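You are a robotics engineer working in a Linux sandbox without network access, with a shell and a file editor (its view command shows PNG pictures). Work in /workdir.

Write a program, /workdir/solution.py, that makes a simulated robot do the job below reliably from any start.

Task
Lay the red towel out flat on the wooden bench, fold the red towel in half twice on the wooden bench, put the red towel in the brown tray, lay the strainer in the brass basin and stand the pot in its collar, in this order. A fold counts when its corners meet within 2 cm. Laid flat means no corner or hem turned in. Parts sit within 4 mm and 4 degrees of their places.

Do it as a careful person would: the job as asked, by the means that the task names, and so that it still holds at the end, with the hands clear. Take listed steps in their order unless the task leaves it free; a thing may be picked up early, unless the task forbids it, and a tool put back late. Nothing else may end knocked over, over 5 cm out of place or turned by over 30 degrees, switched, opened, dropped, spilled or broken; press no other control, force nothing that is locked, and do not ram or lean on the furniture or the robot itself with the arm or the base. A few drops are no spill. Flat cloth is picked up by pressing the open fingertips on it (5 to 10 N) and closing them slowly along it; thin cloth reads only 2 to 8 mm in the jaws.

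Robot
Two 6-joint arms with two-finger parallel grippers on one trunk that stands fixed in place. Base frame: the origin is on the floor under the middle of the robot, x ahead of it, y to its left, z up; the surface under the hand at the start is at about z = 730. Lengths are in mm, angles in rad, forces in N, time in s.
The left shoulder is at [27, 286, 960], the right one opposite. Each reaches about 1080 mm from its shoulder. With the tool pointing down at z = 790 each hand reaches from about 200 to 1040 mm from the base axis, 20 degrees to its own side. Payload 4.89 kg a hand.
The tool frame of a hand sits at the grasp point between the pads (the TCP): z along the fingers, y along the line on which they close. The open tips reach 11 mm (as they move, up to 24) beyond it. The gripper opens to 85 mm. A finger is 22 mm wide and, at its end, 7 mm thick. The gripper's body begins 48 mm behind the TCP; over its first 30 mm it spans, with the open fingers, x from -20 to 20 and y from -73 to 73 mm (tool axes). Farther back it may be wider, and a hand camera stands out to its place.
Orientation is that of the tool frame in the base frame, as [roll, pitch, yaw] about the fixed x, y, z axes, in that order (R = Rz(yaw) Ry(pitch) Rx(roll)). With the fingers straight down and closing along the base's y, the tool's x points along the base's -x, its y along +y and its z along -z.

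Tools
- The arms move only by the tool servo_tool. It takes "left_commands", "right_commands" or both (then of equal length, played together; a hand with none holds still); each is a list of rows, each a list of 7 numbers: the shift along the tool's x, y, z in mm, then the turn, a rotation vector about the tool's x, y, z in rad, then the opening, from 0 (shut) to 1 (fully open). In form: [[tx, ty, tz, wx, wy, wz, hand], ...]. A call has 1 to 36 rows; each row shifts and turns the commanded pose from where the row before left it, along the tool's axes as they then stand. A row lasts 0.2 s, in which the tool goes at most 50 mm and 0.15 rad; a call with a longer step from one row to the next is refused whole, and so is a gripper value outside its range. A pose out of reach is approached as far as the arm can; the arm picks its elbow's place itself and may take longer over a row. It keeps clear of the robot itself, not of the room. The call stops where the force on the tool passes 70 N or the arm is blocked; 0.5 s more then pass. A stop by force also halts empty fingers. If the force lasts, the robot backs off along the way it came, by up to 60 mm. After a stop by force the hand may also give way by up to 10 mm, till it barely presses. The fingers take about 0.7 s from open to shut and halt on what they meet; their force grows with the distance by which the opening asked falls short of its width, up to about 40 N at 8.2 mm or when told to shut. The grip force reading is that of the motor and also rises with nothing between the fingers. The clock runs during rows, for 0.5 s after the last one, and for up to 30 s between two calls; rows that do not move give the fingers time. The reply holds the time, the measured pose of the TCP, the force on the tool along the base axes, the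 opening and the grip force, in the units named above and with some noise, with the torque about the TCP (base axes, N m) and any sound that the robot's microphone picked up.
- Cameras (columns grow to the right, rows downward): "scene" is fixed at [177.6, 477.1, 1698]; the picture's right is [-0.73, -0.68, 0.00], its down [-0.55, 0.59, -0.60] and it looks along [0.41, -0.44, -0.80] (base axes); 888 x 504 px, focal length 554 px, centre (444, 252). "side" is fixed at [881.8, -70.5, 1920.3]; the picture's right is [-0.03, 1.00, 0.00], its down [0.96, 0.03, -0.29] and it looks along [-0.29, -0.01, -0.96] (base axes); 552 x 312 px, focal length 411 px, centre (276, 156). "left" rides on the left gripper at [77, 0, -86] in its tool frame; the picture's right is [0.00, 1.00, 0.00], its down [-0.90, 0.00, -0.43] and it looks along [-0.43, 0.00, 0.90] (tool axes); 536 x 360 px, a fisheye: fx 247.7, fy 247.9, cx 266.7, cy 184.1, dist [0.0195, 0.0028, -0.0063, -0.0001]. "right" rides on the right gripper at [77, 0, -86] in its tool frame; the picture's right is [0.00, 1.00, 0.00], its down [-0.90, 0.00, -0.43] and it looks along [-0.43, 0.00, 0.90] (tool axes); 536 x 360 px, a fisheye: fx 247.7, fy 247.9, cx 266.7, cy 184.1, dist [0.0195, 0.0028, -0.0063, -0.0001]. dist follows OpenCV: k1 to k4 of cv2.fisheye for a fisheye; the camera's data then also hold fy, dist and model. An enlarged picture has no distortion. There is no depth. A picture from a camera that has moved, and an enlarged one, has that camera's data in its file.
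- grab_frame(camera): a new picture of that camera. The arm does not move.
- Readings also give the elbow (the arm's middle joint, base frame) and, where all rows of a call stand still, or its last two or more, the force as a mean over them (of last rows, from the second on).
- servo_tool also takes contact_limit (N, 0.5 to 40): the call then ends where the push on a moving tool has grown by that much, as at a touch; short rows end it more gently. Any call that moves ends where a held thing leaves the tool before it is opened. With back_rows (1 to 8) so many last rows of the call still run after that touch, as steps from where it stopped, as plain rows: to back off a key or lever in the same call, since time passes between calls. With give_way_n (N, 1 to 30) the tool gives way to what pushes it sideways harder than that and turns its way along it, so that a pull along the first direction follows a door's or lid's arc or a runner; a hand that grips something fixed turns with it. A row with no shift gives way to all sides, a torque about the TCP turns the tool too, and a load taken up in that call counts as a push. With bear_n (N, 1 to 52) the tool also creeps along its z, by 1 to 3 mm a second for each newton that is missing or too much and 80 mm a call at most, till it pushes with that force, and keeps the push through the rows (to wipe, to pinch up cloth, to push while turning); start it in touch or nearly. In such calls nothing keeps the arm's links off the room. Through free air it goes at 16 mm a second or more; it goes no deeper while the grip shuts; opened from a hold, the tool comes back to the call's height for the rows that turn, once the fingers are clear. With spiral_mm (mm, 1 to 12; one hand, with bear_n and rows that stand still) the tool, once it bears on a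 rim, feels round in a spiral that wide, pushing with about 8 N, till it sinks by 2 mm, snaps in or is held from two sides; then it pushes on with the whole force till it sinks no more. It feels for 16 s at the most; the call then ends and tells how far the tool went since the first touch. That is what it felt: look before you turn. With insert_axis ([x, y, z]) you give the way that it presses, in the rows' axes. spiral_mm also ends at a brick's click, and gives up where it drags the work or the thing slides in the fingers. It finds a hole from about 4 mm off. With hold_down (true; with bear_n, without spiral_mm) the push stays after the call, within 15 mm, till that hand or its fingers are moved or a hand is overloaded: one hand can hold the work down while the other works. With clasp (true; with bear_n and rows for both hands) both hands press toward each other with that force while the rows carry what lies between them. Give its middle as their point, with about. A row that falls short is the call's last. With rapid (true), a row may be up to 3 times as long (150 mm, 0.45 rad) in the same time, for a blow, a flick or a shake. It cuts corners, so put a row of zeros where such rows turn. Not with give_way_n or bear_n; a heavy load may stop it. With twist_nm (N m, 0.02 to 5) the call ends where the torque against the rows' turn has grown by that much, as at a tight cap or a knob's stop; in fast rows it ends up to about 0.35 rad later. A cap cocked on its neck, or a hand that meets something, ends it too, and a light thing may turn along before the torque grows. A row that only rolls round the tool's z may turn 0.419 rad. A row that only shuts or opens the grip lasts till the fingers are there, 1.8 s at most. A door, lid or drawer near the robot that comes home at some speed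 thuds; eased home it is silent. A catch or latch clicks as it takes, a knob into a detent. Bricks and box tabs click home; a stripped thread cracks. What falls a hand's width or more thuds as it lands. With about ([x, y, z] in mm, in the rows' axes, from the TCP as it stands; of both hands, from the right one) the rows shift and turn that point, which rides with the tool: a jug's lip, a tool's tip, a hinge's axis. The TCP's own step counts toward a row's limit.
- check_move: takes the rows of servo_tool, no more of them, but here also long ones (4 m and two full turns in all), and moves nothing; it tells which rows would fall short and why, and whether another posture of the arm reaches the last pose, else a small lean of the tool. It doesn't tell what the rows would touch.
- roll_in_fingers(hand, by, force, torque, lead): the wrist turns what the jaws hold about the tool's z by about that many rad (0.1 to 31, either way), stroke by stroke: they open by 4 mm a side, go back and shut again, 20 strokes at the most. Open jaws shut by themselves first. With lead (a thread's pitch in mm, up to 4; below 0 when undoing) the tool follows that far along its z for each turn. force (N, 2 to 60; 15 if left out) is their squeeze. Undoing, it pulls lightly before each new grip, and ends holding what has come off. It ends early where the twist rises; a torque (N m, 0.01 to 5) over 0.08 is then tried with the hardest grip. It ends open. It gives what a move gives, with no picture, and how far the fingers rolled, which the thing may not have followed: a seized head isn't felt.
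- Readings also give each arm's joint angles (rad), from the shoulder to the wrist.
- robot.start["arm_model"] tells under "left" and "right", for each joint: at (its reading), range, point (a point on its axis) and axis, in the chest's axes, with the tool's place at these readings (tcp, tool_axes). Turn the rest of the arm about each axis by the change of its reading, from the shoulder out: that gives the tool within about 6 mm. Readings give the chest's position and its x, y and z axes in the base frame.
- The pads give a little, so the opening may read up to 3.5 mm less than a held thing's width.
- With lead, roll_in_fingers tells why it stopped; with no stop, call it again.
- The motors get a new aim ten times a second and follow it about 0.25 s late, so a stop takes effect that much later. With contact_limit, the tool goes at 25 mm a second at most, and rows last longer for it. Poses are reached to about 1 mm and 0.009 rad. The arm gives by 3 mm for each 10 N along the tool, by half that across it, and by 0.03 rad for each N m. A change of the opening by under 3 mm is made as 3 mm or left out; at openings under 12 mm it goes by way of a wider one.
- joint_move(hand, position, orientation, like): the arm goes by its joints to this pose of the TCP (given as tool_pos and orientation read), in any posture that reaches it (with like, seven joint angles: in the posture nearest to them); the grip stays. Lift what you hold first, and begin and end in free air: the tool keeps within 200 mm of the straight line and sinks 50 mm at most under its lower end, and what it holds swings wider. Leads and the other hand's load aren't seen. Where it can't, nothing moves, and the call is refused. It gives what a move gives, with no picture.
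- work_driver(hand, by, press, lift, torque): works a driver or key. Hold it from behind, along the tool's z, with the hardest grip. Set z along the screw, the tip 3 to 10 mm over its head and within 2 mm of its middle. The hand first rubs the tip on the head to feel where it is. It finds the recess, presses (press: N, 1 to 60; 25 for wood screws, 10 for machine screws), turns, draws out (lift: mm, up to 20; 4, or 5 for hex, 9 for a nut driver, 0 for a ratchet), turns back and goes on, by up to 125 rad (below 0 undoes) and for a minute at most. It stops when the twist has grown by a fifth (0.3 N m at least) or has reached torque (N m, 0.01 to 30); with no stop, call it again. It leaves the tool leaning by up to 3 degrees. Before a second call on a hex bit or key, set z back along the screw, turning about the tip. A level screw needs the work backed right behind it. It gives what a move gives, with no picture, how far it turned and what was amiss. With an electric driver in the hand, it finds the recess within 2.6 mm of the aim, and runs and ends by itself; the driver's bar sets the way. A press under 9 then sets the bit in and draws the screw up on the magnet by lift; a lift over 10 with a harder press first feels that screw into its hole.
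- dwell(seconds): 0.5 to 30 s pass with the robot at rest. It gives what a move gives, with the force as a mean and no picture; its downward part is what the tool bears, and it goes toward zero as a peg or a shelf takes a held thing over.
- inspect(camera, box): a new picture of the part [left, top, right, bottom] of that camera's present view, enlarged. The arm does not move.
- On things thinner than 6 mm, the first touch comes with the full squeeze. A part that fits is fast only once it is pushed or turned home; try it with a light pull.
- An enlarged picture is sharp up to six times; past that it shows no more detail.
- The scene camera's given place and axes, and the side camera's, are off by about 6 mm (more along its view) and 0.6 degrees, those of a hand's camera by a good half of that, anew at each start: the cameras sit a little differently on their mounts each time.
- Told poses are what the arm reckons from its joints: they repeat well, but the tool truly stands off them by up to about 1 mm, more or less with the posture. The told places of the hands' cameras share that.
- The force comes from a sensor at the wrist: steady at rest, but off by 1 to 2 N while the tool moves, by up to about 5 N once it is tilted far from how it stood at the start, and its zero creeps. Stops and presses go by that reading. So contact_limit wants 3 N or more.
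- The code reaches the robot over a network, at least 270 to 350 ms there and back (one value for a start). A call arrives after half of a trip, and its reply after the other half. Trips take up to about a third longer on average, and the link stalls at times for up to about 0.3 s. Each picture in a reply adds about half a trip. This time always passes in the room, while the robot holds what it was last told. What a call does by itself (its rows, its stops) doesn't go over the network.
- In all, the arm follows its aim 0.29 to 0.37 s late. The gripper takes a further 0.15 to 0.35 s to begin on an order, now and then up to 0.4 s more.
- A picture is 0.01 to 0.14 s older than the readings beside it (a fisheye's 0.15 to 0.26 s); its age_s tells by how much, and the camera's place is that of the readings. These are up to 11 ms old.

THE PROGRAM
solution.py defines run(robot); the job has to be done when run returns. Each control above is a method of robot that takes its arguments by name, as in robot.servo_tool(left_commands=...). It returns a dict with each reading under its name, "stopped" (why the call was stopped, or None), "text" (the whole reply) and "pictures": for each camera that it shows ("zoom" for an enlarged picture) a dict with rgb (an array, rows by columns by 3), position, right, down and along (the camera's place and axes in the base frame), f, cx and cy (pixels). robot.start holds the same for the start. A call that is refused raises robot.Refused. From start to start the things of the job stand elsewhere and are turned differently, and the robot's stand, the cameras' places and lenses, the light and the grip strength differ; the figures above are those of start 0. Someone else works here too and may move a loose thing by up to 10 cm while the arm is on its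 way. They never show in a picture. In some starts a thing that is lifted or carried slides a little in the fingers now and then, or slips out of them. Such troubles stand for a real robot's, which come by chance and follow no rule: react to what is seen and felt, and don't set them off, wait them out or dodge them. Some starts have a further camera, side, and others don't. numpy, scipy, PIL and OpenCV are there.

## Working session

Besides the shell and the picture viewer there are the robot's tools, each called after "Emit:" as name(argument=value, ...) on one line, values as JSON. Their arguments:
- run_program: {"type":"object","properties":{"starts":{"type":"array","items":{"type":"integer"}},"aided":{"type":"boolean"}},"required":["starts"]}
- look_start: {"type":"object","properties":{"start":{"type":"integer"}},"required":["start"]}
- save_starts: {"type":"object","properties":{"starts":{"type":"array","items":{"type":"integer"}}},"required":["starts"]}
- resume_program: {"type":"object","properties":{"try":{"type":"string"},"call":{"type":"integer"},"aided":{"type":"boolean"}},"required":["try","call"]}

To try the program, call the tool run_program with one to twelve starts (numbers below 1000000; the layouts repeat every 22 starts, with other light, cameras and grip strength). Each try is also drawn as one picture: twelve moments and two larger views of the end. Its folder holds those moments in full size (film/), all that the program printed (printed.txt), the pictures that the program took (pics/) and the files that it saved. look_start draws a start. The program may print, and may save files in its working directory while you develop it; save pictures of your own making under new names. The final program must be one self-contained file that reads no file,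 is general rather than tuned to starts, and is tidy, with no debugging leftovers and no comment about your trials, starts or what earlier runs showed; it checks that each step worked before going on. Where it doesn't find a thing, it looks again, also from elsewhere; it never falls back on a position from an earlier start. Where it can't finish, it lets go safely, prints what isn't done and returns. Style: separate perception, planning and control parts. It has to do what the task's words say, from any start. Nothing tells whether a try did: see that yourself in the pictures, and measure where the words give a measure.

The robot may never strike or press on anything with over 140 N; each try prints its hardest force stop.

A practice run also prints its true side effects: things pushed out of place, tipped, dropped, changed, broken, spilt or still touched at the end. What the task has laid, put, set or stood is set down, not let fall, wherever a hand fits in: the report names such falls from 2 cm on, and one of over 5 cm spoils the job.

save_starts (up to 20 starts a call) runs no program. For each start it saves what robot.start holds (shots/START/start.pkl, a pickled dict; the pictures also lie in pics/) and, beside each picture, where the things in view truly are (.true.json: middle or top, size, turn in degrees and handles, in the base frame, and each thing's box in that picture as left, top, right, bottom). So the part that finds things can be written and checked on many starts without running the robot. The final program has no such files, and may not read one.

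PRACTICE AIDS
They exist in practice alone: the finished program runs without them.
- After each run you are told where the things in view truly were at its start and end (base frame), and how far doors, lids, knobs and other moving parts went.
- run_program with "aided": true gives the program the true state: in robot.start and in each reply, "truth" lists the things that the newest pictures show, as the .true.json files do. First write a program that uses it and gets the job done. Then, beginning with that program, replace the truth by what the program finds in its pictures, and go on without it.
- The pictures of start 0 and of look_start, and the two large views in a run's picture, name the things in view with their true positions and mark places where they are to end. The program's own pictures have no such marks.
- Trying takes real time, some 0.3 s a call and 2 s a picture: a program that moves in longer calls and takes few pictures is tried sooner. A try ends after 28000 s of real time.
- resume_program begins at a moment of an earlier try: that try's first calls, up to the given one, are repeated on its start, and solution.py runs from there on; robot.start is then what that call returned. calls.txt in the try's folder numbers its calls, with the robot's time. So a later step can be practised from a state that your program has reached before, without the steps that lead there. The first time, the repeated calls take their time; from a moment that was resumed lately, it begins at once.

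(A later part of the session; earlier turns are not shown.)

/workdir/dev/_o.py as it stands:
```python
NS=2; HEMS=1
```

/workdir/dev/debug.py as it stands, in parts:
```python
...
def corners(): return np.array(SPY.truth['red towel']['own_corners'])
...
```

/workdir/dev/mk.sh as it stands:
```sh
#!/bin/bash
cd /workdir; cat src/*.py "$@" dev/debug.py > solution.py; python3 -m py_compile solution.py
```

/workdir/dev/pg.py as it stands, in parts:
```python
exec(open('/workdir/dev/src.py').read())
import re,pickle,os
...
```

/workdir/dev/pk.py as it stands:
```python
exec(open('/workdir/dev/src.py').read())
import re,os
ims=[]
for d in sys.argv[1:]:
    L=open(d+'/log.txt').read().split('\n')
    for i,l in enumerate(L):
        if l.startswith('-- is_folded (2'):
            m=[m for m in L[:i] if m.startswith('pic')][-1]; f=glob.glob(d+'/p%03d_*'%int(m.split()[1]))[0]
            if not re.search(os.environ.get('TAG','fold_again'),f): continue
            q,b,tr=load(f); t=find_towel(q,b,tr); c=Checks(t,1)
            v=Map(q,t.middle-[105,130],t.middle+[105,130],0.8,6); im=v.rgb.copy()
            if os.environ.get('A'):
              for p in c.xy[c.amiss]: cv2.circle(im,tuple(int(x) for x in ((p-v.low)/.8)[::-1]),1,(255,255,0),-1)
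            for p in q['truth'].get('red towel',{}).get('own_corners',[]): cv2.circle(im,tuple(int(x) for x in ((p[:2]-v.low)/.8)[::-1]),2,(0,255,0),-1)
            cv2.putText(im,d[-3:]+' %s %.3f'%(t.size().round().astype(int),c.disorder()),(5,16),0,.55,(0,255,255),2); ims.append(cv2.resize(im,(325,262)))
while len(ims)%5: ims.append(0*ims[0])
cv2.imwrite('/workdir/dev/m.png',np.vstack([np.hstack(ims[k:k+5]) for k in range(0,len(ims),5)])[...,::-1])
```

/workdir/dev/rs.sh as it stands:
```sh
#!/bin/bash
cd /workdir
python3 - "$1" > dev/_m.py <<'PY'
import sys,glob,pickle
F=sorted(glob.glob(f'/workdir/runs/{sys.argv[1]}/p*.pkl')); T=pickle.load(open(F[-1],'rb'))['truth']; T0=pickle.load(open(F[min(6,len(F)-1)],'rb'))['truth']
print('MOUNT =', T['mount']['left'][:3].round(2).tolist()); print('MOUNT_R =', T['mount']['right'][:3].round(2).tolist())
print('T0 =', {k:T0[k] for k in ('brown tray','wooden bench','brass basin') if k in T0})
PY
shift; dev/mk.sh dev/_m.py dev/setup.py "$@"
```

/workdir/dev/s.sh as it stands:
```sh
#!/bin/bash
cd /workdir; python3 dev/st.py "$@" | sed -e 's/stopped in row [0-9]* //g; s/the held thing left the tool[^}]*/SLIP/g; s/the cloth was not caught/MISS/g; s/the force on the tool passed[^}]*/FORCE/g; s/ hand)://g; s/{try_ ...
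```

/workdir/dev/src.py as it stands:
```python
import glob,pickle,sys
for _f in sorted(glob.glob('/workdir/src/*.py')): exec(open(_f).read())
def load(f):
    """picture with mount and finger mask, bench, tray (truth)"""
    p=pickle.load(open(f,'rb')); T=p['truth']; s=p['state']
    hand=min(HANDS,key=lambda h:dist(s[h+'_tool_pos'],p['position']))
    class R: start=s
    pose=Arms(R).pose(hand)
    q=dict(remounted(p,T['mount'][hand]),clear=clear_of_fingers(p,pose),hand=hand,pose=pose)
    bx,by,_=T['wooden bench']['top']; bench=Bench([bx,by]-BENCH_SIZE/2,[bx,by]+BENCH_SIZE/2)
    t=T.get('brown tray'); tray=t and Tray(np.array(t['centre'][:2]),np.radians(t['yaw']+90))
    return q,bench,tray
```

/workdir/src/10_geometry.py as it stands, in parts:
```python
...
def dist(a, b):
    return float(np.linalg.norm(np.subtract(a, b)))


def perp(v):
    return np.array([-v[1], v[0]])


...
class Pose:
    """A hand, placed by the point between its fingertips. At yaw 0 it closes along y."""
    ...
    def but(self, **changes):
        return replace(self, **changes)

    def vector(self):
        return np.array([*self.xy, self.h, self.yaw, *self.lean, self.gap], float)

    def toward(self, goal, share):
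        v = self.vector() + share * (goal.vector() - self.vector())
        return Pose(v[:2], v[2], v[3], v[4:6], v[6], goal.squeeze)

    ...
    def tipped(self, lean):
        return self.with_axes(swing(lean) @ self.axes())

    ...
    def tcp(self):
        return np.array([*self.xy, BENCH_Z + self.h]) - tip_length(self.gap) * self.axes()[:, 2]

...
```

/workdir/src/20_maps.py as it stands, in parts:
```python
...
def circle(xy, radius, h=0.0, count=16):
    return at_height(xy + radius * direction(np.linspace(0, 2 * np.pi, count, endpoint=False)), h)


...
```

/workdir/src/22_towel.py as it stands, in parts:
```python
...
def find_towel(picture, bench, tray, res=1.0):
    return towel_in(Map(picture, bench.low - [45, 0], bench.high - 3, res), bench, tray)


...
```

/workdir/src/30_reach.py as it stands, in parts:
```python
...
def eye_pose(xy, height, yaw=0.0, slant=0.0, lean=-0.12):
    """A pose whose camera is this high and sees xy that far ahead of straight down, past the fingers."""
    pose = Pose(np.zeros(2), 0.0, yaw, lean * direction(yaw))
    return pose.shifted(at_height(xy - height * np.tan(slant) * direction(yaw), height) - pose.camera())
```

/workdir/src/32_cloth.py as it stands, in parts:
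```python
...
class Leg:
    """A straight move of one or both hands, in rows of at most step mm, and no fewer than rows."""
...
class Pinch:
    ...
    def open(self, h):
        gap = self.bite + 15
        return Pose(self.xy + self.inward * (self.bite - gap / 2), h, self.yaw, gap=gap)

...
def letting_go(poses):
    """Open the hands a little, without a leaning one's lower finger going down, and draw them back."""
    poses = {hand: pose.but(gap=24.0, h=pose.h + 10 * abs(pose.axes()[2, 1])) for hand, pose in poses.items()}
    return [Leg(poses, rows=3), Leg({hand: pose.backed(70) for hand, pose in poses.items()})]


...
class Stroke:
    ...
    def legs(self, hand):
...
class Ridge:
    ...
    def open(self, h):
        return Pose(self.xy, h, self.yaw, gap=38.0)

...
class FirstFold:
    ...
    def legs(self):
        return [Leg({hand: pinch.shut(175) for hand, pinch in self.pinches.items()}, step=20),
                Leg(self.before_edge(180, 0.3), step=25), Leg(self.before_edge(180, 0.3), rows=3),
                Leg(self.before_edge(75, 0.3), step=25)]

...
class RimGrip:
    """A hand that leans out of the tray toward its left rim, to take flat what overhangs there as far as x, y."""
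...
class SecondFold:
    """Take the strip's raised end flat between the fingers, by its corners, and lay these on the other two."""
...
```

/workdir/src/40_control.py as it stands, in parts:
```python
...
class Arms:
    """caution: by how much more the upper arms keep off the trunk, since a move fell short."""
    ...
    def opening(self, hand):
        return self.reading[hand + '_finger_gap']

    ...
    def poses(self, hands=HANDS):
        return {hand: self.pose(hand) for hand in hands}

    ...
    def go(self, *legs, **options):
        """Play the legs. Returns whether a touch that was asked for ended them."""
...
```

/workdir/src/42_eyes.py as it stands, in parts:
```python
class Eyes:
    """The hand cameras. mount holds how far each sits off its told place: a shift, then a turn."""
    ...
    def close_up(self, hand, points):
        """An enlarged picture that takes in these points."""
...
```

Emit:
run_program(starts=[254,255,256,257,258,259,260,261,262,263,274,265], aided=true)

```text
start 254: the program ran to its end; ended at 668 s after 222 calls; force stops 0; side effects: none; picture: runs/122_start254/film.png
truly, at the start (base frame, mm): red towel middle [595.0, 97.0, 753.0], its own corners [[707.0, 60.0, 731.0], [573.0, 106.0, 731.0], [571.0, 34.0, 734.0], [670.0, 168.0, 731.0]], 23% lying open; wooden bench top [728.0, -320.0, 730.0], turned 90.0 degrees; towel tray top [456.0, -517.0, 735.0], turned -93.0 degrees; brass basin middle [679.0, -539.0, 755.0], turned -89.0 degrees; brass strainer middle [680.0, -711.0, 744.0], turned -89.0 degrees; brass water pot middle [834.0, -720.0, 783.0], turned 57.0 degrees; brown tray middle [456.0, -517.0, 741.0], turned -93.0 degrees; reed mat middle [728.0, -622.0, 732.0], turned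 -89.0 degrees
truly, at the end (base frame, mm): red towel middle [452.0, -517.0, 739.0], its own corners [[389.0, -412.0, 743.0], [394.0, -410.0, 736.0], [395.0, -410.0, 740.0], [389.0, -413.0, 739.0]], 26% lying open; wooden bench top [728.0, -320.0, 730.0], turned 90.0 degrees; towel tray top [456.0, -517.0, 735.0], turned -93.0 degrees; brass basin middle [679.0, -539.0, 755.0], turned -89.0 degrees; brass strainer middle [679.0, -539.0, 776.0], turned -89.0 degrees; brass water pot middle [679.0, -539.0, 818.0], turned 56.0 degrees; brown tray middle [456.0, -517.0, 741.0], turned -93.0 degrees; reed mat middle [728.0, -622.0, 732.0], turned -89.0 degrees

start 255: the program ran to its end; ended at 813 s after 235 calls; force stops 0; side effects: none; picture: runs/122_start255/film.png
truly, at the start (base frame, mm): red towel middle [591.0, 122.0, 752.0], its own corners [[687.0, 56.0, 731.0], [561.0, 131.0, 731.0], [531.0, 48.0, 731.0], [661.0, 192.0, 731.0]], 20% lying open; wooden bench top [678.0, -320.0, 730.0], turned 90.0 degrees; towel tray top [399.0, -509.0, 735.0], turned -89.0 degrees; brass basin middle [655.0, -453.0, 755.0], turned -140.0 degrees; brass strainer middle [634.0, -756.0, 744.0], turned 177.0 degrees; brass water pot middle [774.0, -618.0, 783.0], turned 0.0 degrees; brown tray middle [399.0, -509.0, 741.0], turned -89.0 degrees
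truly, at the end (base frame, mm): red towel middle [570.0, 36.0, 731.0], its own corners [[712.0, -168.0, 733.0], [722.0, 231.0, 734.0], [429.0, 243.0, 731.0], [422.0, -160.0, 731.0]], 99% lying open; wooden bench top [678.0, -320.0, 730.0], turned 90.0 degrees; towel tray top [399.0, -509.0, 735.0], turned -89.0 degrees; brass basin middle [655.0, -453.0, 755.0], turned -140.0 degrees; brass strainer middle [634.0, -756.0, 744.0], turned 177.0 degrees; brass water pot middle [774.0, -618.0, 783.0], turned 0.0 degrees; reed mat middle [678.0, -585.0, 732.0], turned -90.0 degrees
EXC RuntimeError('time')

start 256: the program ran to its end; ended at 624 s after 232 calls; force stops 0; side effects: none; picture: runs/122_start256/film.png
truly, at the start (base frame, mm): red towel middle [494.0, 95.0, 750.0], its own corners [[559.0, -6.0, 731.0], [466.0, 112.0, 731.0], [401.0, 51.0, 731.0], [600.0, 108.0, 731.0]], 23% lying open; wooden bench top [628.0, -320.0, 730.0], turned 90.0 degrees; towel tray top [362.0, -573.0, 735.0], turned -93.0 degrees; brass basin middle [592.0, -478.0, 755.0], turned -89.0 degrees; brass strainer middle [586.0, -686.0, 744.0], turned 93.0 degrees; brass water pot middle [744.0, -608.0, 783.0], turned 32.0 degrees; brown tray middle [362.0, -573.0, 741.0], turned -93.0 degrees; reed mat middle [642.0, -561.0, 732.0], turned -89.0 degrees
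truly, at the end (base frame, mm): red towel middle [356.0, -568.0, 739.0], its own corners [[287.0, -464.0, 745.0], [292.0, -467.0, 742.0], [290.0, -467.0, 736.0], [286.0, -471.0, 746.0]], 26% lying open; wooden bench top [628.0, -320.0, 730.0], turned 90.0 degrees; towel tray top [362.0, -573.0, 735.0], turned -93.0 degrees; brass basin middle [592.0, -478.0, 755.0], turned -89.0 degrees; brass strainer middle [591.0, -479.0, 776.0], turned 93.0 degrees; brass water pot middle [681.0, -1013.0, 768.0], turned 13.0 degrees; reed mat middle [642.0, -561.0, 732.0], turned -89.0 degrees
Stopped: not in sight: the pot. Not done: standing the pot in its collar.

start 257: the program ran to its end; ended at 829 s after 259 calls; force stops 0; side effects: none; picture: runs/122_start257/film.png
truly, at the start (base frame, mm): red towel middle [558.0, 185.0, 751.0], its own corners [[650.0, 109.0, 731.0], [524.0, 192.0, 731.0], [489.0, 122.0, 731.0], [639.0, 245.0, 731.0]], 21% lying open; wooden bench top [678.0, -270.0, 730.0], turned 90.0 degrees; towel tray top [400.0, -504.0, 735.0], turned -87.0 degrees; brass basin middle [630.0, -437.0, 755.0], turned -90.0 degrees; brass strainer middle [658.0, -650.0, 744.0], turned -84.0 degrees; brass water pot middle [814.0, -541.0, 782.0], turned -27.0 degrees; brown tray middle [400.0, -504.0, 741.0], turned -87.0 degrees
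truly, at the end (base frame, mm): red towel middle [566.0, 44.0, 731.0], its own corners [[418.0, 250.0, 731.0], [423.0, -160.0, 731.0], [708.0, -158.0, 741.0], [692.0, 230.0, 740.0]], 99% lying open; wooden bench top [678.0, -270.0, 730.0], turned 90.0 degrees; towel tray top [400.0, -504.0, 735.0], turned -87.0 degrees; brass basin middle [630.0, -437.0, 755.0], turned -90.0 degrees; brass strainer middle [658.0, -650.0, 744.0], turned -84.0 degrees; brass water pot middle [814.0, -541.0, 782.0], turned -27.0 degrees; reed mat middle [678.0, -521.0, 732.0], turned -90.0 degrees
EXC RuntimeError('time')

start 258: the program ran to its end; ended at 1320 s after 489 calls; force stops 0; side effects: none; picture: runs/122_start258/film.png
truly, at the start (base frame, mm): red towel middle [547.0, 225.0, 752.0], its own corners [[645.0, 166.0, 731.0], [518.0, 240.0, 732.0], [498.0, 157.0, 731.0], [614.0, 306.0, 731.0]], 21% lying open; wooden bench top [678.0, -170.0, 730.0], turned 90.0 degrees; towel tray top [419.0, -445.0, 735.0], turned -88.0 degrees; brass basin middle [645.0, -373.0, 755.0], turned 0.0 degrees; brass strainer middle [640.0, -529.0, 744.0], turned -92.0 degrees; brass water pot middle [828.0, -474.0, 782.0], turned 23.0 degrees; brown tray middle [419.0, -445.0, 741.0], turned -88.0 degrees; reed mat middle [694.0, -443.0, 732.0], turned -92.0 degrees
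truly, at the end (base frame, mm): red towel middle [414.0, -440.0, 738.0], its own corners [[341.0, -345.0, 753.0], [341.0, -344.0, 741.0], [342.0, -342.0, 743.0], [340.0, -345.0, 745.0]], 25% lying open; wooden bench top [678.0, -170.0, 730.0], turned 90.0 degrees; towel tray top [419.0, -445.0, 735.0], turned -88.0 degrees; brass basin middle [751.0, -372.0, 755.0], turned 0.0 degrees; brass strainer middle [749.0, -372.0, 776.0], turned -92.0 degrees; brass water pot middle [750.0, -370.0, 818.0], turned -132.0 degrees; reed mat middle [694.0, -443.0, 732.0], turned -92.0 degrees; brown tray middle [419.0, -445.0, 741.0], turned -88.0 degrees

start 259: the program ran to its end; ended at 752 s after 224 calls; force stops 0; side effects: none; picture: runs/122_start259/film.png
truly, at the start (base frame, mm): red towel middle [575.0, 161.0, 752.0], its own corners [[683.0, 120.0, 731.0], [543.0, 159.0, 731.0], [535.0, 87.0, 732.0], [632.0, 246.0, 731.0]], 21% lying open; wooden bench top [728.0, -270.0, 730.0], turned 90.0 degrees; towel tray top [453.0, -531.0, 735.0], turned -88.0 degrees; brass basin middle [701.0, -401.0, 755.0], turned -178.0 degrees; brass strainer middle [707.0, -705.0, 744.0], turned 91.0 degrees; brass water pot middle [872.0, -617.0, 781.0], turned 106.0 degrees; brown tray middle [453.0, -531.0, 741.0], turned -88.0 degrees
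truly, at the end (base frame, mm): red towel middle [641.0, 43.0, 733.0], its own corners [[588.0, 248.0, 739.0], [599.0, -161.0, 731.0], [556.0, -159.0, 731.0], [580.0, 240.0, 731.0]], 53% lying open; wooden bench top [728.0, -270.0, 730.0], turned 90.0 degrees; towel tray top [453.0, -531.0, 735.0], turned -88.0 degrees; brass basin middle [701.0, -401.0, 755.0], turned -178.0 degrees; brass strainer middle [707.0, -705.0, 744.0], turned 91.0 degrees; brass water pot middle [872.0, -617.0, 781.0], turned 106.0 degrees; reed mat middle [733.0, -535.0, 732.0], turned -89.0 degrees
EXC RuntimeError('time')

start 260: the program ran to its end; ended at 871 s after 290 calls; force stops 0; side effects: none; picture: runs/122_start260/film.png
truly, at the start (base frame, mm): red towel middle [496.0, 198.0, 754.0], its own corners [[599.0, 140.0, 731.0], [468.0, 207.0, 732.0], [451.0, 131.0, 732.0], [572.0, 269.0, 731.0]], 22% lying open; wooden bench top [628.0, -270.0, 730.0], turned 90.0 degrees; towel tray top [374.0, -524.0, 735.0], turned -92.0 degrees; brass basin middle [606.0, -479.0, 755.0], turned -90.0 degrees; brass strainer middle [604.0, -651.0, 744.0], turned -90.0 degrees; brass water pot middle [742.0, -665.0, 783.0], turned -44.0 degrees; reed mat middle [654.0, -563.0, 732.0], turned -90.0 degrees; brown tray middle [374.0, -524.0, 741.0], turned -92.0 degrees
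truly, at the end (base frame, mm): red towel middle [373.0, -521.0, 739.0], its own corners [[309.0, -427.0, 738.0], [306.0, -414.0, 741.0], [304.0, -411.0, 745.0], [308.0, -427.0, 736.0]], 26% lying open; wooden bench top [628.0, -270.0, 730.0], turned 90.0 degrees; towel tray top [373.0, -520.0, 735.0], turned -93.0 degrees; brass basin middle [606.0, -479.0, 755.0], turned -90.0 degrees; brass strainer middle [606.0, -478.0, 776.0], turned -90.0 degrees; brass water pot middle [606.0, -477.0, 818.0], turned -44.0 degrees; brown tray middle [373.0, -520.0, 741.0], turned -93.0 degrees; reed mat middle [654.0, -563.0, 732.0], turned -90.0 degrees

start 261: the program ran to its end; ended at 768 s after 242 calls; force stops 0; side effects: none; picture: runs/122_start261/film.png
truly, at the start (base frame, mm): red towel middle [622.0, 61.0, 751.0], its own corners [[717.0, 0.0, 731.0], [591.0, 72.0, 732.0], [570.0, -6.0, 731.0], [693.0, 124.0, 731.0]], 21% lying open; wooden bench top [678.0, -370.0, 730.0], turned 90.0 degrees; towel tray top [391.0, -663.0, 735.0], turned -91.0 degrees; brass basin middle [657.0, -512.0, 755.0], turned 160.0 degrees; brass strainer middle [628.0, -723.0, 744.0], turned -90.0 degrees; brass water pot middle [787.0, -681.0, 783.0], turned 135.0 degrees; brown tray middle [391.0, -663.0, 741.0], turned -91.0 degrees; reed mat middle [678.0, -635.0, 732.0], turned -90.0 degrees
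truly, at the end (base frame, mm): red towel middle [351.0, -235.0, 735.0], its own corners [[292.0, -128.0, 733.0], [290.0, -134.0, 733.0], [288.0, -131.0, 731.0], [288.0, -138.0, 744.0]], 26% lying open; wooden bench top [678.0, -370.0, 730.0], turned 90.0 degrees; towel tray top [391.0, -663.0, 735.0], turned -91.0 degrees; brass basin middle [657.0, -512.0, 755.0], turned 160.0 degrees; brass strainer middle [628.0, -723.0, 744.0], turned -90.0 degrees; brass water pot middle [787.0, -681.0, 783.0], turned 135.0 degrees
EXC RuntimeError('time')

start 262: the program ran to its end; ended at 771 s after 229 calls; force stops 0; side effects: none; picture: runs/122_start262/film.png
truly, at the start (base frame, mm): red towel middle [521.0, 123.0, 751.0], its own corners [[622.0, 66.0, 731.0], [481.0, 127.0, 731.0], [477.0, 63.0, 731.0], [583.0, 198.0, 731.0]], 21% lying open; wooden bench top [628.0, -320.0, 730.0], turned 90.0 degrees; towel tray top [371.0, -543.0, 735.0], turned -87.0 degrees; brass basin middle [591.0, -486.0, 755.0], turned -89.0 degrees; brass strainer middle [617.0, -677.0, 744.0], turned 72.0 degrees; brass water pot middle [779.0, -635.0, 782.0], turned 47.0 degrees; brown tray middle [371.0, -543.0, 741.0], turned -87.0 degrees; reed mat middle [641.0, -568.0, 732.0], turned -89.0 degrees
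truly, at the end (base frame, mm): red towel middle [593.0, 94.0, 732.0], its own corners [[449.0, -113.0, 731.0], [459.0, 276.0, 738.0], [726.0, 305.0, 729.0], [728.0, -87.0, 741.0]], 90% lying open; wooden bench top [628.0, -320.0, 730.0], turned 90.0 degrees; towel tray top [371.0, -543.0, 735.0], turned -87.0 degrees; brass basin middle [591.0, -486.0, 755.0], turned -89.0 degrees; brass strainer middle [617.0, -677.0, 744.0], turned 72.0 degrees; brass water pot middle [779.0, -635.0, 782.0], turned 47.0 degrees; reed mat middle [641.0, -568.0, 732.0], turned -89.0 degrees; brown tray middle [371.0, -543.0, 741.0], turned -87.0 degrees
EXC RuntimeError('time')

start 263: the program ran to its end; ended at 675 s after 220 calls; force stops 0; side effects: none; picture: runs/122_start263/film.png
truly, at the start (base frame, mm): red towel middle [590.0, 205.0, 751.0], its own corners [[687.0, 139.0, 731.0], [545.0, 211.0, 731.0], [516.0, 136.0, 731.0], [652.0, 273.0, 731.0]], 21% lying open; wooden bench top [728.0, -220.0, 730.0], turned 90.0 degrees; towel tray top [448.0, -450.0, 735.0], turned -87.0 degrees; brass basin middle [704.0, -419.0, 755.0], turned -90.0 degrees; brass strainer middle [717.0, -655.0, 744.0], turned 80.0 degrees; brass water pot middle [860.0, -576.0, 783.0], turned 98.0 degrees; reed mat middle [751.0, -503.0, 732.0], turned -90.0 degrees; brown tray middle [448.0, -450.0, 741.0], turned -87.0 degrees
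truly, at the end (base frame, mm): red towel middle [448.0, -453.0, 738.0], its own corners [[381.0, -353.0, 747.0], [373.0, -360.0, 748.0], [370.0, -363.0, 751.0], [380.0, -353.0, 745.0]], 27% lying open; wooden bench top [728.0, -220.0, 730.0], turned 90.0 degrees; towel tray top [448.0, -450.0, 735.0], turned -87.0 degrees; brass basin middle [704.0, -419.0, 755.0], turned -90.0 degrees; brass strainer middle [703.0, -420.0, 776.0], turned 80.0 degrees; brass water pot middle [703.0, -418.0, 818.0], turned 98.0 degrees; brown tray middle [448.0, -450.0, 741.0], turned -87.0 degrees; reed mat middle [751.0, -503.0, 732.0], turned -90.0 degrees

start 274: the program ran to its end; ended at 611 s after 218 calls; force stops 0; side effects: none; picture: runs/122_start274/film.png
truly, at the start (base frame, mm): red towel middle [560.0, 224.0, 750.0], its own corners [[678.0, 197.0, 731.0], [531.0, 227.0, 731.0], [512.0, 123.0, 731.0], [642.0, 304.0, 731.0]], 23% lying open; wooden bench top [678.0, -170.0, 730.0], turned 90.0 degrees; towel tray top [404.0, -455.0, 735.0], turned -88.0 degrees; brass basin middle [641.0, -263.0, 754.0], turned -62.0 degrees; brass strainer middle [698.0, -571.0, 744.0], turned 106.0 degrees; brass water pot middle [798.0, -407.0, 783.0], turned 74.0 degrees; brown tray middle [404.0, -455.0, 741.0], turned -88.0 degrees; reed mat middle [678.0, -435.0, 732.0], turned -90.0 degrees
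truly, at the end (base frame, mm): red towel middle [398.0, -454.0, 739.0], its own corners [[321.0, -359.0, 743.0], [353.0, -368.0, 740.0], [324.0, -363.0, 757.0], [321.0, -359.0, 741.0]], 26% lying open; wooden bench top [678.0, -170.0, 730.0], turned 90.0 degrees; towel tray top [404.0, -455.0, 735.0], turned -88.0 degrees; brass basin middle [641.0, -263.0, 754.0], turned -62.0 degrees; brass strainer middle [641.0, -261.0, 776.0], turned 106.0 degrees; brass water pot middle [641.0, -255.0, 817.0], turned 78.0 degrees; reed mat middle [678.0, -435.0, 732.0], turned -90.0 degrees; brown tray middle [404.0, -455.0, 741.0], turned -88.0 degrees

start 265: the program ran to its end; ended at 800 s after 256 calls; force stops 0; side effects: none; picture: runs/122_start265/film.png
truly, at the start (base frame, mm): red towel middle [614.0, 176.0, 750.0], its own corners [[720.0, 119.0, 731.0], [576.0, 183.0, 731.0], [566.0, 117.0, 733.0], [693.0, 232.0, 731.0]], 21% lying open; wooden bench top [728.0, -270.0, 730.0], turned 90.0 degrees; towel tray top [455.0, -458.0, 735.0], turned -96.0 degrees; brass basin middle [698.0, -500.0, 755.0], turned -78.0 degrees; brass strainer middle [824.0, -709.0, 744.0], turned -58.0 degrees; brass water pot middle [838.0, -556.0, 783.0], turned -78.0 degrees; brown tray middle [455.0, -458.0, 741.0], turned -96.0 degrees
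truly, at the end (base frame, mm): red towel middle [454.0, -450.0, 739.0], its own corners [[394.0, -345.0, 740.0], [396.0, -345.0, 747.0], [394.0, -348.0, 754.0], [394.0, -345.0, 739.0]], 26% lying open; wooden bench top [728.0, -270.0, 730.0], turned 90.0 degrees; towel tray top [455.0, -458.0, 735.0], turned -96.0 degrees; brass basin middle [698.0, -500.0, 755.0], turned -78.0 degrees; brass strainer middle [698.0, -500.0, 776.0], turned -57.0 degrees; brass water pot middle [698.0, -500.0, 818.0], turned -78.0 degrees; brown tray middle [455.0, -458.0, 741.0], turned -96.0 degrees; reed mat middle [763.0, -572.0, 732.0], turned -78.0 degrees
```

```bash
cd /workdir; W=600 dev/s.sh runs/122_* | sed 's/,0\.[0-9]*,0\./,./; s/True/Y/; s/False/N/'; for r in runs/122_*; do echo -n "${r: -3} "; grep -h 'corner_heights' $r/log.txt | python3 -c "
import sys,re,numpy as np
for l in sys.stdin:
    a=[np.array(eval(x))[[0,2,3,1]].round().astype(int) for x in re.findall(r'\[[^\[\]]*\]',l)[:3]]; print(' '.join('%d:%d/%d'%t for t in zip(a[1],a[0],a[2])),end=' | ')
print()"; done
```

```text
122_start254 tt {trail MISS} Rt {trail MISS} Rt {trail MISS} RttSSSSkkc
  t=392 flat z [9,1,9,2] h [6,1,5,2] in [2,0,0,-1] f1 R [2,7,7] L [1,2,6] Y,[151,418],.008 
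   f2 x[-3,-4,0,1] y[-5,-8,0,1] z[4,11,1,6] P10 D13 Y,[156,209],.015 k
   f2 x[-3,-6,0,2] y[-3,-7,0,2] z[4,9,1,5] P12 D13 Y,[156,210],.01  STOW
   f2 x[-5,-5,0,1] y[-3,-2,0,0] z[9,13,6,10] P7 D9 Y,[156,218],.003  B B end t=668
122_start255 ttSSkSSkcSkkcSkkc
  t=519 flat z [1,1,1,1] h [0,0,0,0] in [2,1,5,3] f1 R [0,2,1] L [2,3,0] Y,[154,423],.002 
   f2 x[35,25,0,1] y[-5,15,0,4] z[11,8,9,9] P35 D35 N,[161,214],.034 tSSSkcS end t=812
122_start256 tSSSkc
  t=229 flat z [1,1,1,11] h [0,1,1,6] in [1,2,4,4] f1 R [-1,-2,2] L [6,-6,11] Y,[150,413],.001 
   f2 x[0,2,0,5] y[2,-2,0,-6] z[18,18,2,12] P9 D16 Y,[156,215],.023 k
   f2 x[-2,-4,0,1] y[4,-1,0,-1] z[9,10,2,7] P6 D9 Y,[155,214],.016  STOW
   f2 x[-3,-4,0,2] y[3,-4,0,0] z[15,16,6,12] P7 D11 Y,[155,217],.011  B B {set_into (right SLIP}    B {set_into (right SLIP}    B {find_parts not in sight: the pot}  {try_to_stack not in sight: the pot}  B {find_parts not in sight: the pot}  {try_to_stack not in sight: the pot}  B {find_parts not in sight: the pot}  {try_to_stack not in sight: the pot}  B {find_parts not in sight: the pot}  {try_to_stack not in sight: the pot}  B {find_parts not in sight: the pot}  {try_to_stack not in sight: the pot}  end t=624
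122_start257 tSSS {spread (left SLIP} RSSkkcSkcSkc
  t=462 flat z [1,9,12,1] h [-2,6,9,3] in [3,1,3,4] f1 R [-1,-2,8] L [3,-1,2] Y,[151,422],.003 
   f2 x[17,8,0,1] y[-5,-11,0,0] z[17,16,1,3] P18 D24 Y,[152,213],.018 k
   f2 x[15,6,0,-1] y[-3,-9,0,-1] z[15,19,1,2] P16 D21 N,[152,212],.029 ttttSSSkcS end t=829
122_start258 ttSSSSkkcSkcSkcSkkc
  t=539 flat z [1,7,7,4] h [-1,4,7,1] in [4,-2,1,2] f1 R [0,2,10] L [2,1,1] Y,[154,427],.002 
   f2 x[0,1,0,2] y[-6,-3,0,1] z[13,21,8,9] P7 D13 Y,[154,212],.0 k
   f2 x[0,0,0,1] y[-6,-3,0,1] z[12,19,6,8] P7 D13 Y,[154,212],.002  STOW
   f2 x[-1,0,0,1] y[-1,-1,0,2] z[15,23,11,13] P4 D12 Y,[155,216],.001  B B {check_seat the pot sits askew}  {try_to_stack the pot sits askew}  B {check_seat the pot sits askew}  {try_to_stack the pot sits askew}  B {check_seat the pot sits askew}  {try_to_stack the pot sits askew}  B {check_seat the pot sits askew}  {try_to_stack the pot sits askew}  B {check_seat the pot sits askew}  {try_to_stack the pot sits askew}  B {check_seat the pot sits askew}  {try_to_stack the pot sits askew}  B end t=1320
122_start259 tSSSkc
  t=226 flat z [1,11,8,1] h [1,3,6,-1] in [1,1,-3,5] f1 R [-1,-6,7] L [1,-8,3] Y,[153,424],.003 
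   f2 x[-6,-6,0,1] y[-2,-16,0,-6] z[9,17,1,3] P17 D23 N,[163,216],.001 tSSSSkkSkkc
  t=590 flat z [7,1,1,5] h [4,0,1,6] in [2,-1,2,0] f1 R [5,2,8] L [-20,-1,-2] Y,[154,427],.009 
   f2 x[-18,-23,0,-20] y[-9,-6,0,-3] z[11,18,8,8] P24 D26 N,[157,213],.144 tSS end t=752
122_start260 ttSkkc
  t=194 flat z [1,3,1,2] h [-6,-3,1,1] in [2,0,-2,4] f1 R [0,-1,4] L [2,-3,1] Y,[150,416],.007 
   f2 x[-5,-10,0,2] y[2,-10,0,-3] z[6,10,2,3] P14 D16 N,[160,215],.004 tttSSSkSkc
  t=553 flat z [3,6,1,11] h [2,2,-1,7] in [3,-2,0,-2] f1 R [2,6,15] L [2,-2,12] Y,[151,417],.008 
   f2 x[0,2,0,2] y[12,13,0,2] z[6,11,1,2] P13 D17 Y,[153,215],.011 k
   f2 x[-1,-1,0,2] y[13,17,0,2] z[7,9,1,2] P17 D19 Y,[153,216],.008  STOW
   f2 x[-2,-4,0,1] y[13,16,0,0] z[11,15,6,8] P17 D19 Y,[158,216],.003  B B {try_to_stack the pot is not where it was}  B end t=870
122_start261 tttSS {spread (right SLIP} RttttS {spread (left SLIP} RtSSSkkcSkcSkc
  t=703 flat z [5,3,7,1] h [3,3,5,-2] in [0,2,-3,4] f1 R [1,-6,4] L [4,-4,2] Y,[150,421],.004 
   f2 x[4,0,0,2] y[3,-7,0,-3] z[3,14,1,3] P11 D15 N,[154,212],.035  end t=767
122_start262 tttSSSSkkcS {spread MISS} RkkcSkc
  t=507 flat z [1,1,2,5] h [3,-3,1,3] in [1,1,4,2] f1 R [3,-3,0] L [0,-1,4] Y,[150,421],.001 
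   f2 x[24,3,0,0] y[1,2,0,-1] z[18,9,6,10] P24 D27 N,[156,213],.047 tttSSkkR end t=767
122_start263 ttSSkSSkcSkkc
  t=409 flat z [1,5,1,10] h [1,3,0,8] in [2,-2,4,-1] f1 R [1,5,4] L [3,3,2] Y,[154,416],.003 
   f2 x[-5,-6,0,2] y[-8,-6,0,2] z[14,19,10,12] P12 D13 Y,[156,212],.001 k
   f2 x[-5,-6,0,2] y[-7,-5,0,2] z[13,17,9,11] P11 D12 Y,[155,213],.007  STOW
   f2 x[-7,-10,0,1] y[-7,-10,0,0] z[18,21,15,17] P15 D15 Y,[162,214],.004  B B end t=675
122_start265 tttt {trail MISS} RtttSSkcSkSSkc
  t=524 flat z [2,9,1,4] h [-1,6,1,2] in [4,-4,2,2] f1 R [3,7,4] L [1,0,1] Y,[154,414],.009 
   f2 x[3,7,0,1] y[0,0,0,-1] z[12,21,3,5] P7 D19 Y,[149,211],.009 k
   f2 x[2,3,0,1] y[1,2,0,0] z[12,18,3,5] P4 D15 Y,[149,211],.017  STOW
   f2 x[2,0,0,0] y[0,-3,0,0] z[17,24,9,10] P4 D15 Y,[154,212],.0  B B end t=800
122_start274 tttS {spread a pose was out of reach} RS {spread a pose was out of reach} RSSSkc
  t=340 flat z [7,10,1,3] h [5,6,-1,1] in [4,-2,3,-1] f1 R [4,10,17] L [2,3,2] Y,[154,423],.007 
   f2 x[29,3,0,1] y[-16,-2,0,3] z[4,24,10,11] P34 D36 Y,[151,212],.007 k
   f2 x[30,4,0,2] y[-10,2,0,3] z[5,18,6,7] P32 D32 Y,[152,210],.003  STOW
   f2 x[32,3,0,0] y[-9,-4,0,0] z[10,27,11,13] P33 D34 Y,[155,212],.003  B B end t=611
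254 9:6/2 1:1/0 9:5/0 2:2/-1 | 
255 1:0/2 3:2/0 1:4/11 1:1/3 | 5:4/-1 15:10/-1 8:6/0 17:13/6 | 1:0/2 1:0/1 1:0/5 1:0/3 | 7:5/1 17:13/6 12:11/3 16:16/-1 | 
256 1:0/1 1:1/2 1:1/4 11:6/4 | 
257 1:-2/3 9:7/3 13:11/2 2:4/7 | 1:-1/3 13:11/-1 17:13/3 1:0/1 | 1:-2/3 9:6/1 12:9/3 1:3/4 | 1:0/3 11:8/-1 10:6/-3 1:1/6 | 
258 1:1/1 17:14/1 1:0/0 9:3/2 | 1:-1/4 6:4/-2 12:13/-2 5:0/2 | 1:0/2 16:12/0 1:0/1 5:1/5 | 1:-1/4 7:4/-2 7:7/1 4:1/2 | 
259 1:1/1 11:3/1 8:6/-3 1:-1/5 | 7:4/2 1:0/-1 1:1/2 5:6/0 | 
260 1:-6/2 3:-3/0 1:1/-2 2:1/4 | 3:2/3 6:2/-2 1:-1/0 11:7/-2 | 
261 6:2/0 1:1/7 7:11/-5 1:0/4 | 5:3/4 1:-4/3 19:15/1 1:0/1 | 5:3/0 3:3/2 7:5/-3 1:-2/4 | 
262 18:15/7 10:8/-5 1:1/2 1:0/3 | 17:11/2 8:5/-4 1:0/2 3:0/2 | 1:3/1 1:-3/1 2:1/4 5:3/2 | 
263 1:2/2 19:13/0 1:0/1 17:12/3 | 1:1/2 5:3/-2 1:0/4 10:8/-1 | 
265 4:2/0 14:10/1 1:0/1 8:2/4 | 2:-1/4 9:6/-4 1:1/2 4:2/2 | 
274 7:5/4 10:6/-2 1:-1/3 3:1/-1 | 
```

```bash
cd /workdir; cat dev/x.sh dev/calls.sh; for r in 122_start255 122_start262 122_start274 122_start257 121_start247 122_start261; do t=$(grep -A3 '== fold_again' runs/$r/log.txt | sed -n 4p | sed -E 's/.* t=([0-9]+)\..*/\1/'); echo $r $t; grep -E " $t\.| $((t+1))\." runs/$r/calls.txt | cut -c1-120; done; head -3 runs/122_start255/calls.txt; python3 dev/pk.py runs/122_start255 runs/122_start262 runs/122_start274 runs/122_start257 runs/122_start259 runs/122_start260 runs/122_start261 runs/121_start247 runs/122_start256 runs/122_start254
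```

```text
#!/bin/bash
cd /workdir; echo "$3" > dev/_o.py; dev/rs.sh $1 dev/_o.py dev/pr.py dev/$2.py; date +%T
#!/bin/bash
# picture number -> call number
for d in "$@"; do echo -n "$d: "; paste -d= <(ls /workdir/runs/$d/p*.pkl | xargs -n1 basename | sed 's/.pkl//;s/^p0*//') <(grep -E 'inspect|grab_frame' /workdir/runs/$d/calls.txt | awk '{print $1}') | tr '\n' ' '; echo; done
122_start255 572
165 572.3 s servo_tool
166 572.7 s inspect
122_start262 560
167 560.1 s servo_tool
168 560.5 s inspect
122_start274 387
126 387.6 s servo_tool
127 387.9 s inspect
122_start257 512
162 512.4 s servo_tool
163 512.7 s inspect
121_start247 267
83 267.6 s servo_tool
84 268.0 s inspect
122_start261 750
236 750.7 s servo_tool
237 751.0 s inspect
1 2.6 s servo_tool
2 3.0 s grab_frame
3 6.4 s servo_tool
```

View /workdir/dev/m.png

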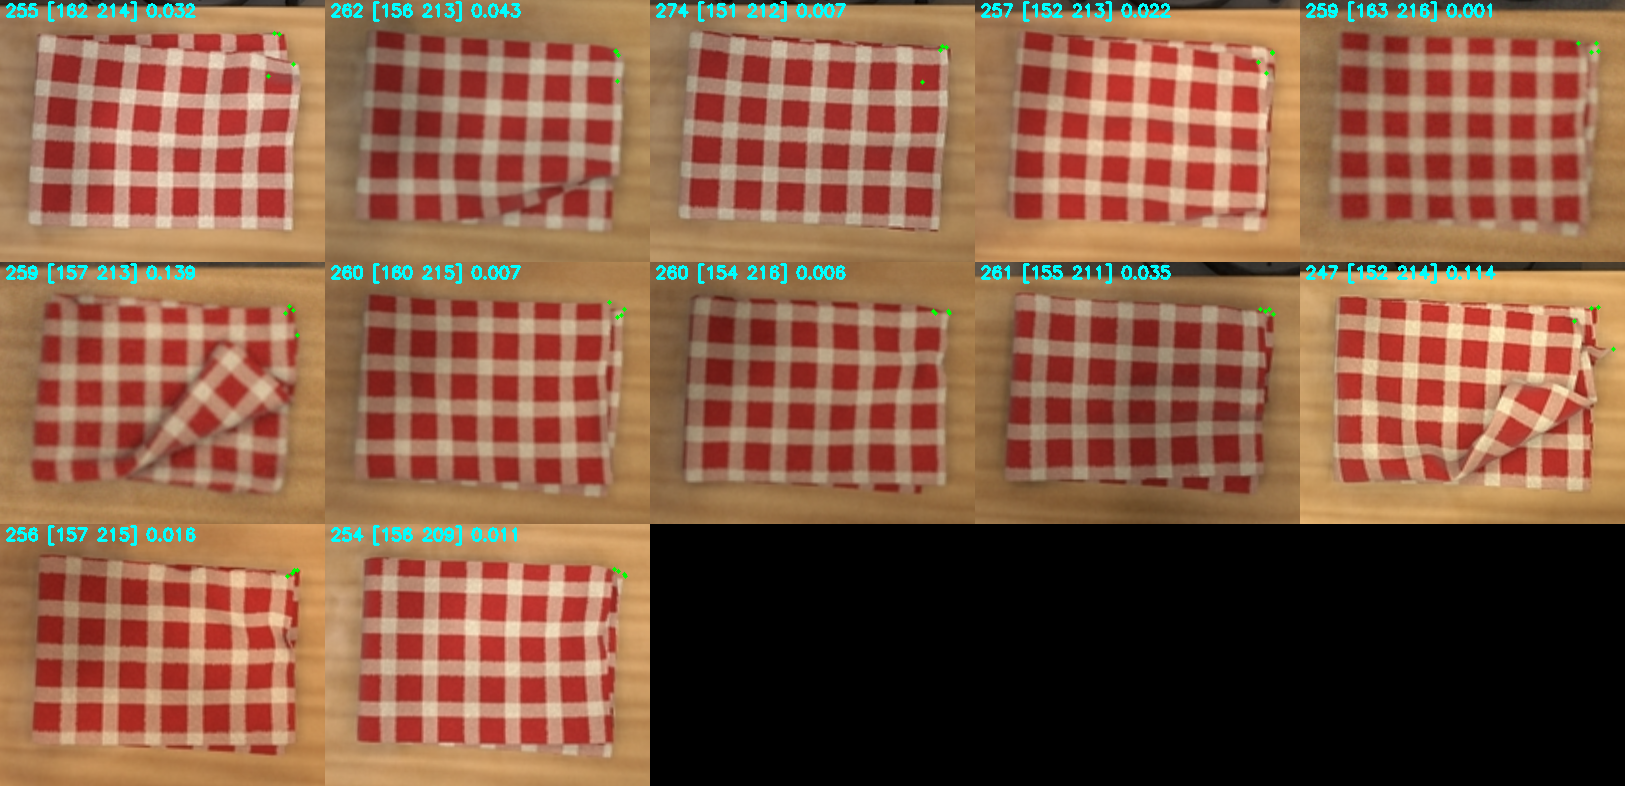

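```bash
cd /workdir; cat > /tmp/a.py <<'E'
exec(open('/workdir/dev/src.py').read())
out=[]
for d in ['122_start255','122_start262','122_start274','122_start257','121_start247','122_start259']:
    L=open(f'runs/{d}/log.txt').read().split('\n')
    for i,l in enumerate(L):
        if l=='== fold_again':
            m=[m for m in L[:i] if m.startswith('pic')][-1]; f=glob.glob(f'runs/{d}/p%03d_*'%int(m.split()[1]))[0]
            q,b,tr=load(f); t=find_towel(q,b,tr); p=SecondFold(t,tr)
            out.append([p.hand,p.held.vector().round(4).tolist(),p.end.vector().round(4).tolist(),p.way.round(4).tolist(),p.middle.round().tolist()])
            print(d,p.held.tcp().round(1),p.end.tcp().round(1),[x[15:75] for x in L[i+3:i+7:2]],L[i+6])
open('dev/_o.py','w').write('PLANS='+repr(out)+'\n')
E
python3 /tmp/a.py; cat > dev/e80.py <<'E'
def run(robot):
    arms = Arms(robot); eyes = Eyes(robot, arms)
    mk = lambda v: Pose(np.array(v[:2]), v[2], v[3], np.array(v[4:6]), 0.0)
    hand, held, end, way, middle = min(PLANS, key=lambda p: dist(mk(p[1]).tcp(), arms.reading[p[0] + '_tool_pos']))
    held, end, way, middle = mk(held), mk(end), np.array(way), np.array(middle); out = -perp(way)
    arms.aim[hand] = held
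    def arc(aside, h, roll):
        goal = end.but(xy=end.xy + aside * out - (3 + (h * h - 484) / 380) * way, h=h); legs = []
        for share in np.linspace(0.05, 1, 20):
            pose = held.toward(goal, 0.3 - 0.3 * np.cos(np.pi * share) + 0.4 * share)
            lean = RimGrip.LEAN * np.clip(1.6 - 3.2 * share, -1, 1) * way
            legs.append(pose.but(h=pose.h + (135 - (h - 22) / 2) * np.sin(np.pi * share), lean=lean).tipped(-roll * share * out))
        return legs
    arms.go({'left': eye_pose(middle + [0, 50], 260, -2.6, 0.85, 0.4)})
    first, idx = 0, None
    for n, (name, aside, h, roll, over, keep) in enumerate(VARIANTS):
        A = arc(aside, h, roll); slid = A[-1].but(xy=A[-1].xy - (aside + over) * out)
        last = end.but(h=22 + 8 * keep).tipped(-keep * out)
        arms.go(*({hand: p} for p in A[first:]), Leg({hand: slid}, step=8), Leg({hand: last}, step=6))
        SPY.tag = name; eyes.close_up('left', circle(middle + [0, 40], 120))
        K = corners() - [*end.xy, 730]; print(name, K.round().astype(int).T.tolist(), arms.opening(hand))
        if n < len(VARIANTS) - 1:
            first = 4; arms.go(*({hand: p} for p in arc(0, 22, 0)[:first - 1:-1]))
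    arms.go(*letting_go(arms.poses([hand])))
    SPY.tag = 'end'; eyes.close_up('left', circle(middle + [0, 40], 120)); print('end', (corners() - [*end.xy, 730]).round().astype(int).T.tolist())
VARIANTS = [('A', 30, 48, 0, 0, 0), ('B', 30, 27, .6, 0, .6), ('C', 25, 48, 0, 14, 0), ('D', 25, 40, .5, 8, 0), ('E', 0, 22, 0, 0, 0), ('G', 30, 22, 0, 0, 0), ('H', 25, 42, .6, 8, .4)]
E
dev/mk.sh dev/_o.py dev/e80.py; grep -A3 '== fold_again' runs/122_start259/log.txt | cut -c1-40; grep -E ' 6(3[0-9]|4[0-5])\.' runs/122_start259/calls.txt
```

```text
122_start255 [ 317.9 -391.9  772. ] [340.1  29.5 766. ] ['3 r [318.9, -390.4, 41.7] F[1.4, 1.1, 2.1] g2.3 ', '1 r [341.8, 28.0, 35.5] F[-1.9, -0.7, 0.2] g2.3 ']   dwell 85.3 2.3
122_start262 [ 286.  -429.9  772. ] [302.5 -13.4 766. ] ['1 r [285.5, -429.9, 41.4] F[-1.2, 0.9, 0.4] g2.5 ', '9 r [304.2, -14.1, 35.8] F[2.1, 1.0, -0.3] g2.5 ']   dwell 85.1 2.5
122_start274 [ 320.9 -340.   772. ] [342.9  76.8 766. ] [' r [320.8, -340.0, 42.2] F[0.5, 1.3, -0.5] g2.5 ', ' r [342.6, 76.4, 33.3] F[1.0, -0.9, -1.5] g2.5 ']   dwell 85.3 2.5
122_start257 [ 315.1 -393.4  772. ] [336.   23.9 766. ] ['4 r [314.6, -393.0, 41.9] F[-0.5, -0.1, -0.4] g2.5 ', '0 r [338.0, 23.2, 35.8] F[0.9, -0.1, 0.3] g2.5 ']   dwell 85.2 2.5
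121_start247 [ 270.2 -325.6  772. ] [286.8  88.4 766. ] [' r [275.2, -325.5, 43.9] F[0.1, 0.1, 0.6] g2.4 ', '4']   [719] t=278.0 r [287.6, 90.3, 35.1] F[-1.1, -0.3, -1.6] g1.6 
122_start259 [ 370.  -417.7  772. ] [ 3.842e+02 -1.000e-01  7.660e+02] [' r [367.9, -417.9, 42.4] F[-0.1, 4.6, 0.7] g2.3 ', ' r [383.3, 0.3, 34.4] F[1.0, 0.1, -2.6] g2.3 ']   dwell 84.6 2.3
122_start259 [ 369.9 -415.4  772. ] [385.2   5.2 766. ] ['2 r [368.0, -417.6, 42.9] F[0.2, 3.8, 0.3] g2.3 ', '0 r [383.1, 7.0, 36.7] F[0.6, 0.6, -2.0] g2.3 ']   dwell 85.0 2.3
== fold_again
  [582] t=268.4 l [520.3, 509.1, 260.8] 
pic 25 rdy [[344, -2, 731], [320, -407, 
  [594] t=273.8 r [367.9, -417.9, 42.4] 
--
== fold_again
  [1392] t=638.9 l [520.1, 509.7, 261.0]
pic 49 rdy [[320, -403, 755], [366, 1, 7
  [1403] t=644.2 r [368.0, -417.6, 42.9]
184 633.4 s servo_tool
185 633.8 s inspect
186 638.9 s servo_tool
187 639.3 s inspect
188 644.2 s servo_tool
189 644.6 s inspect
```

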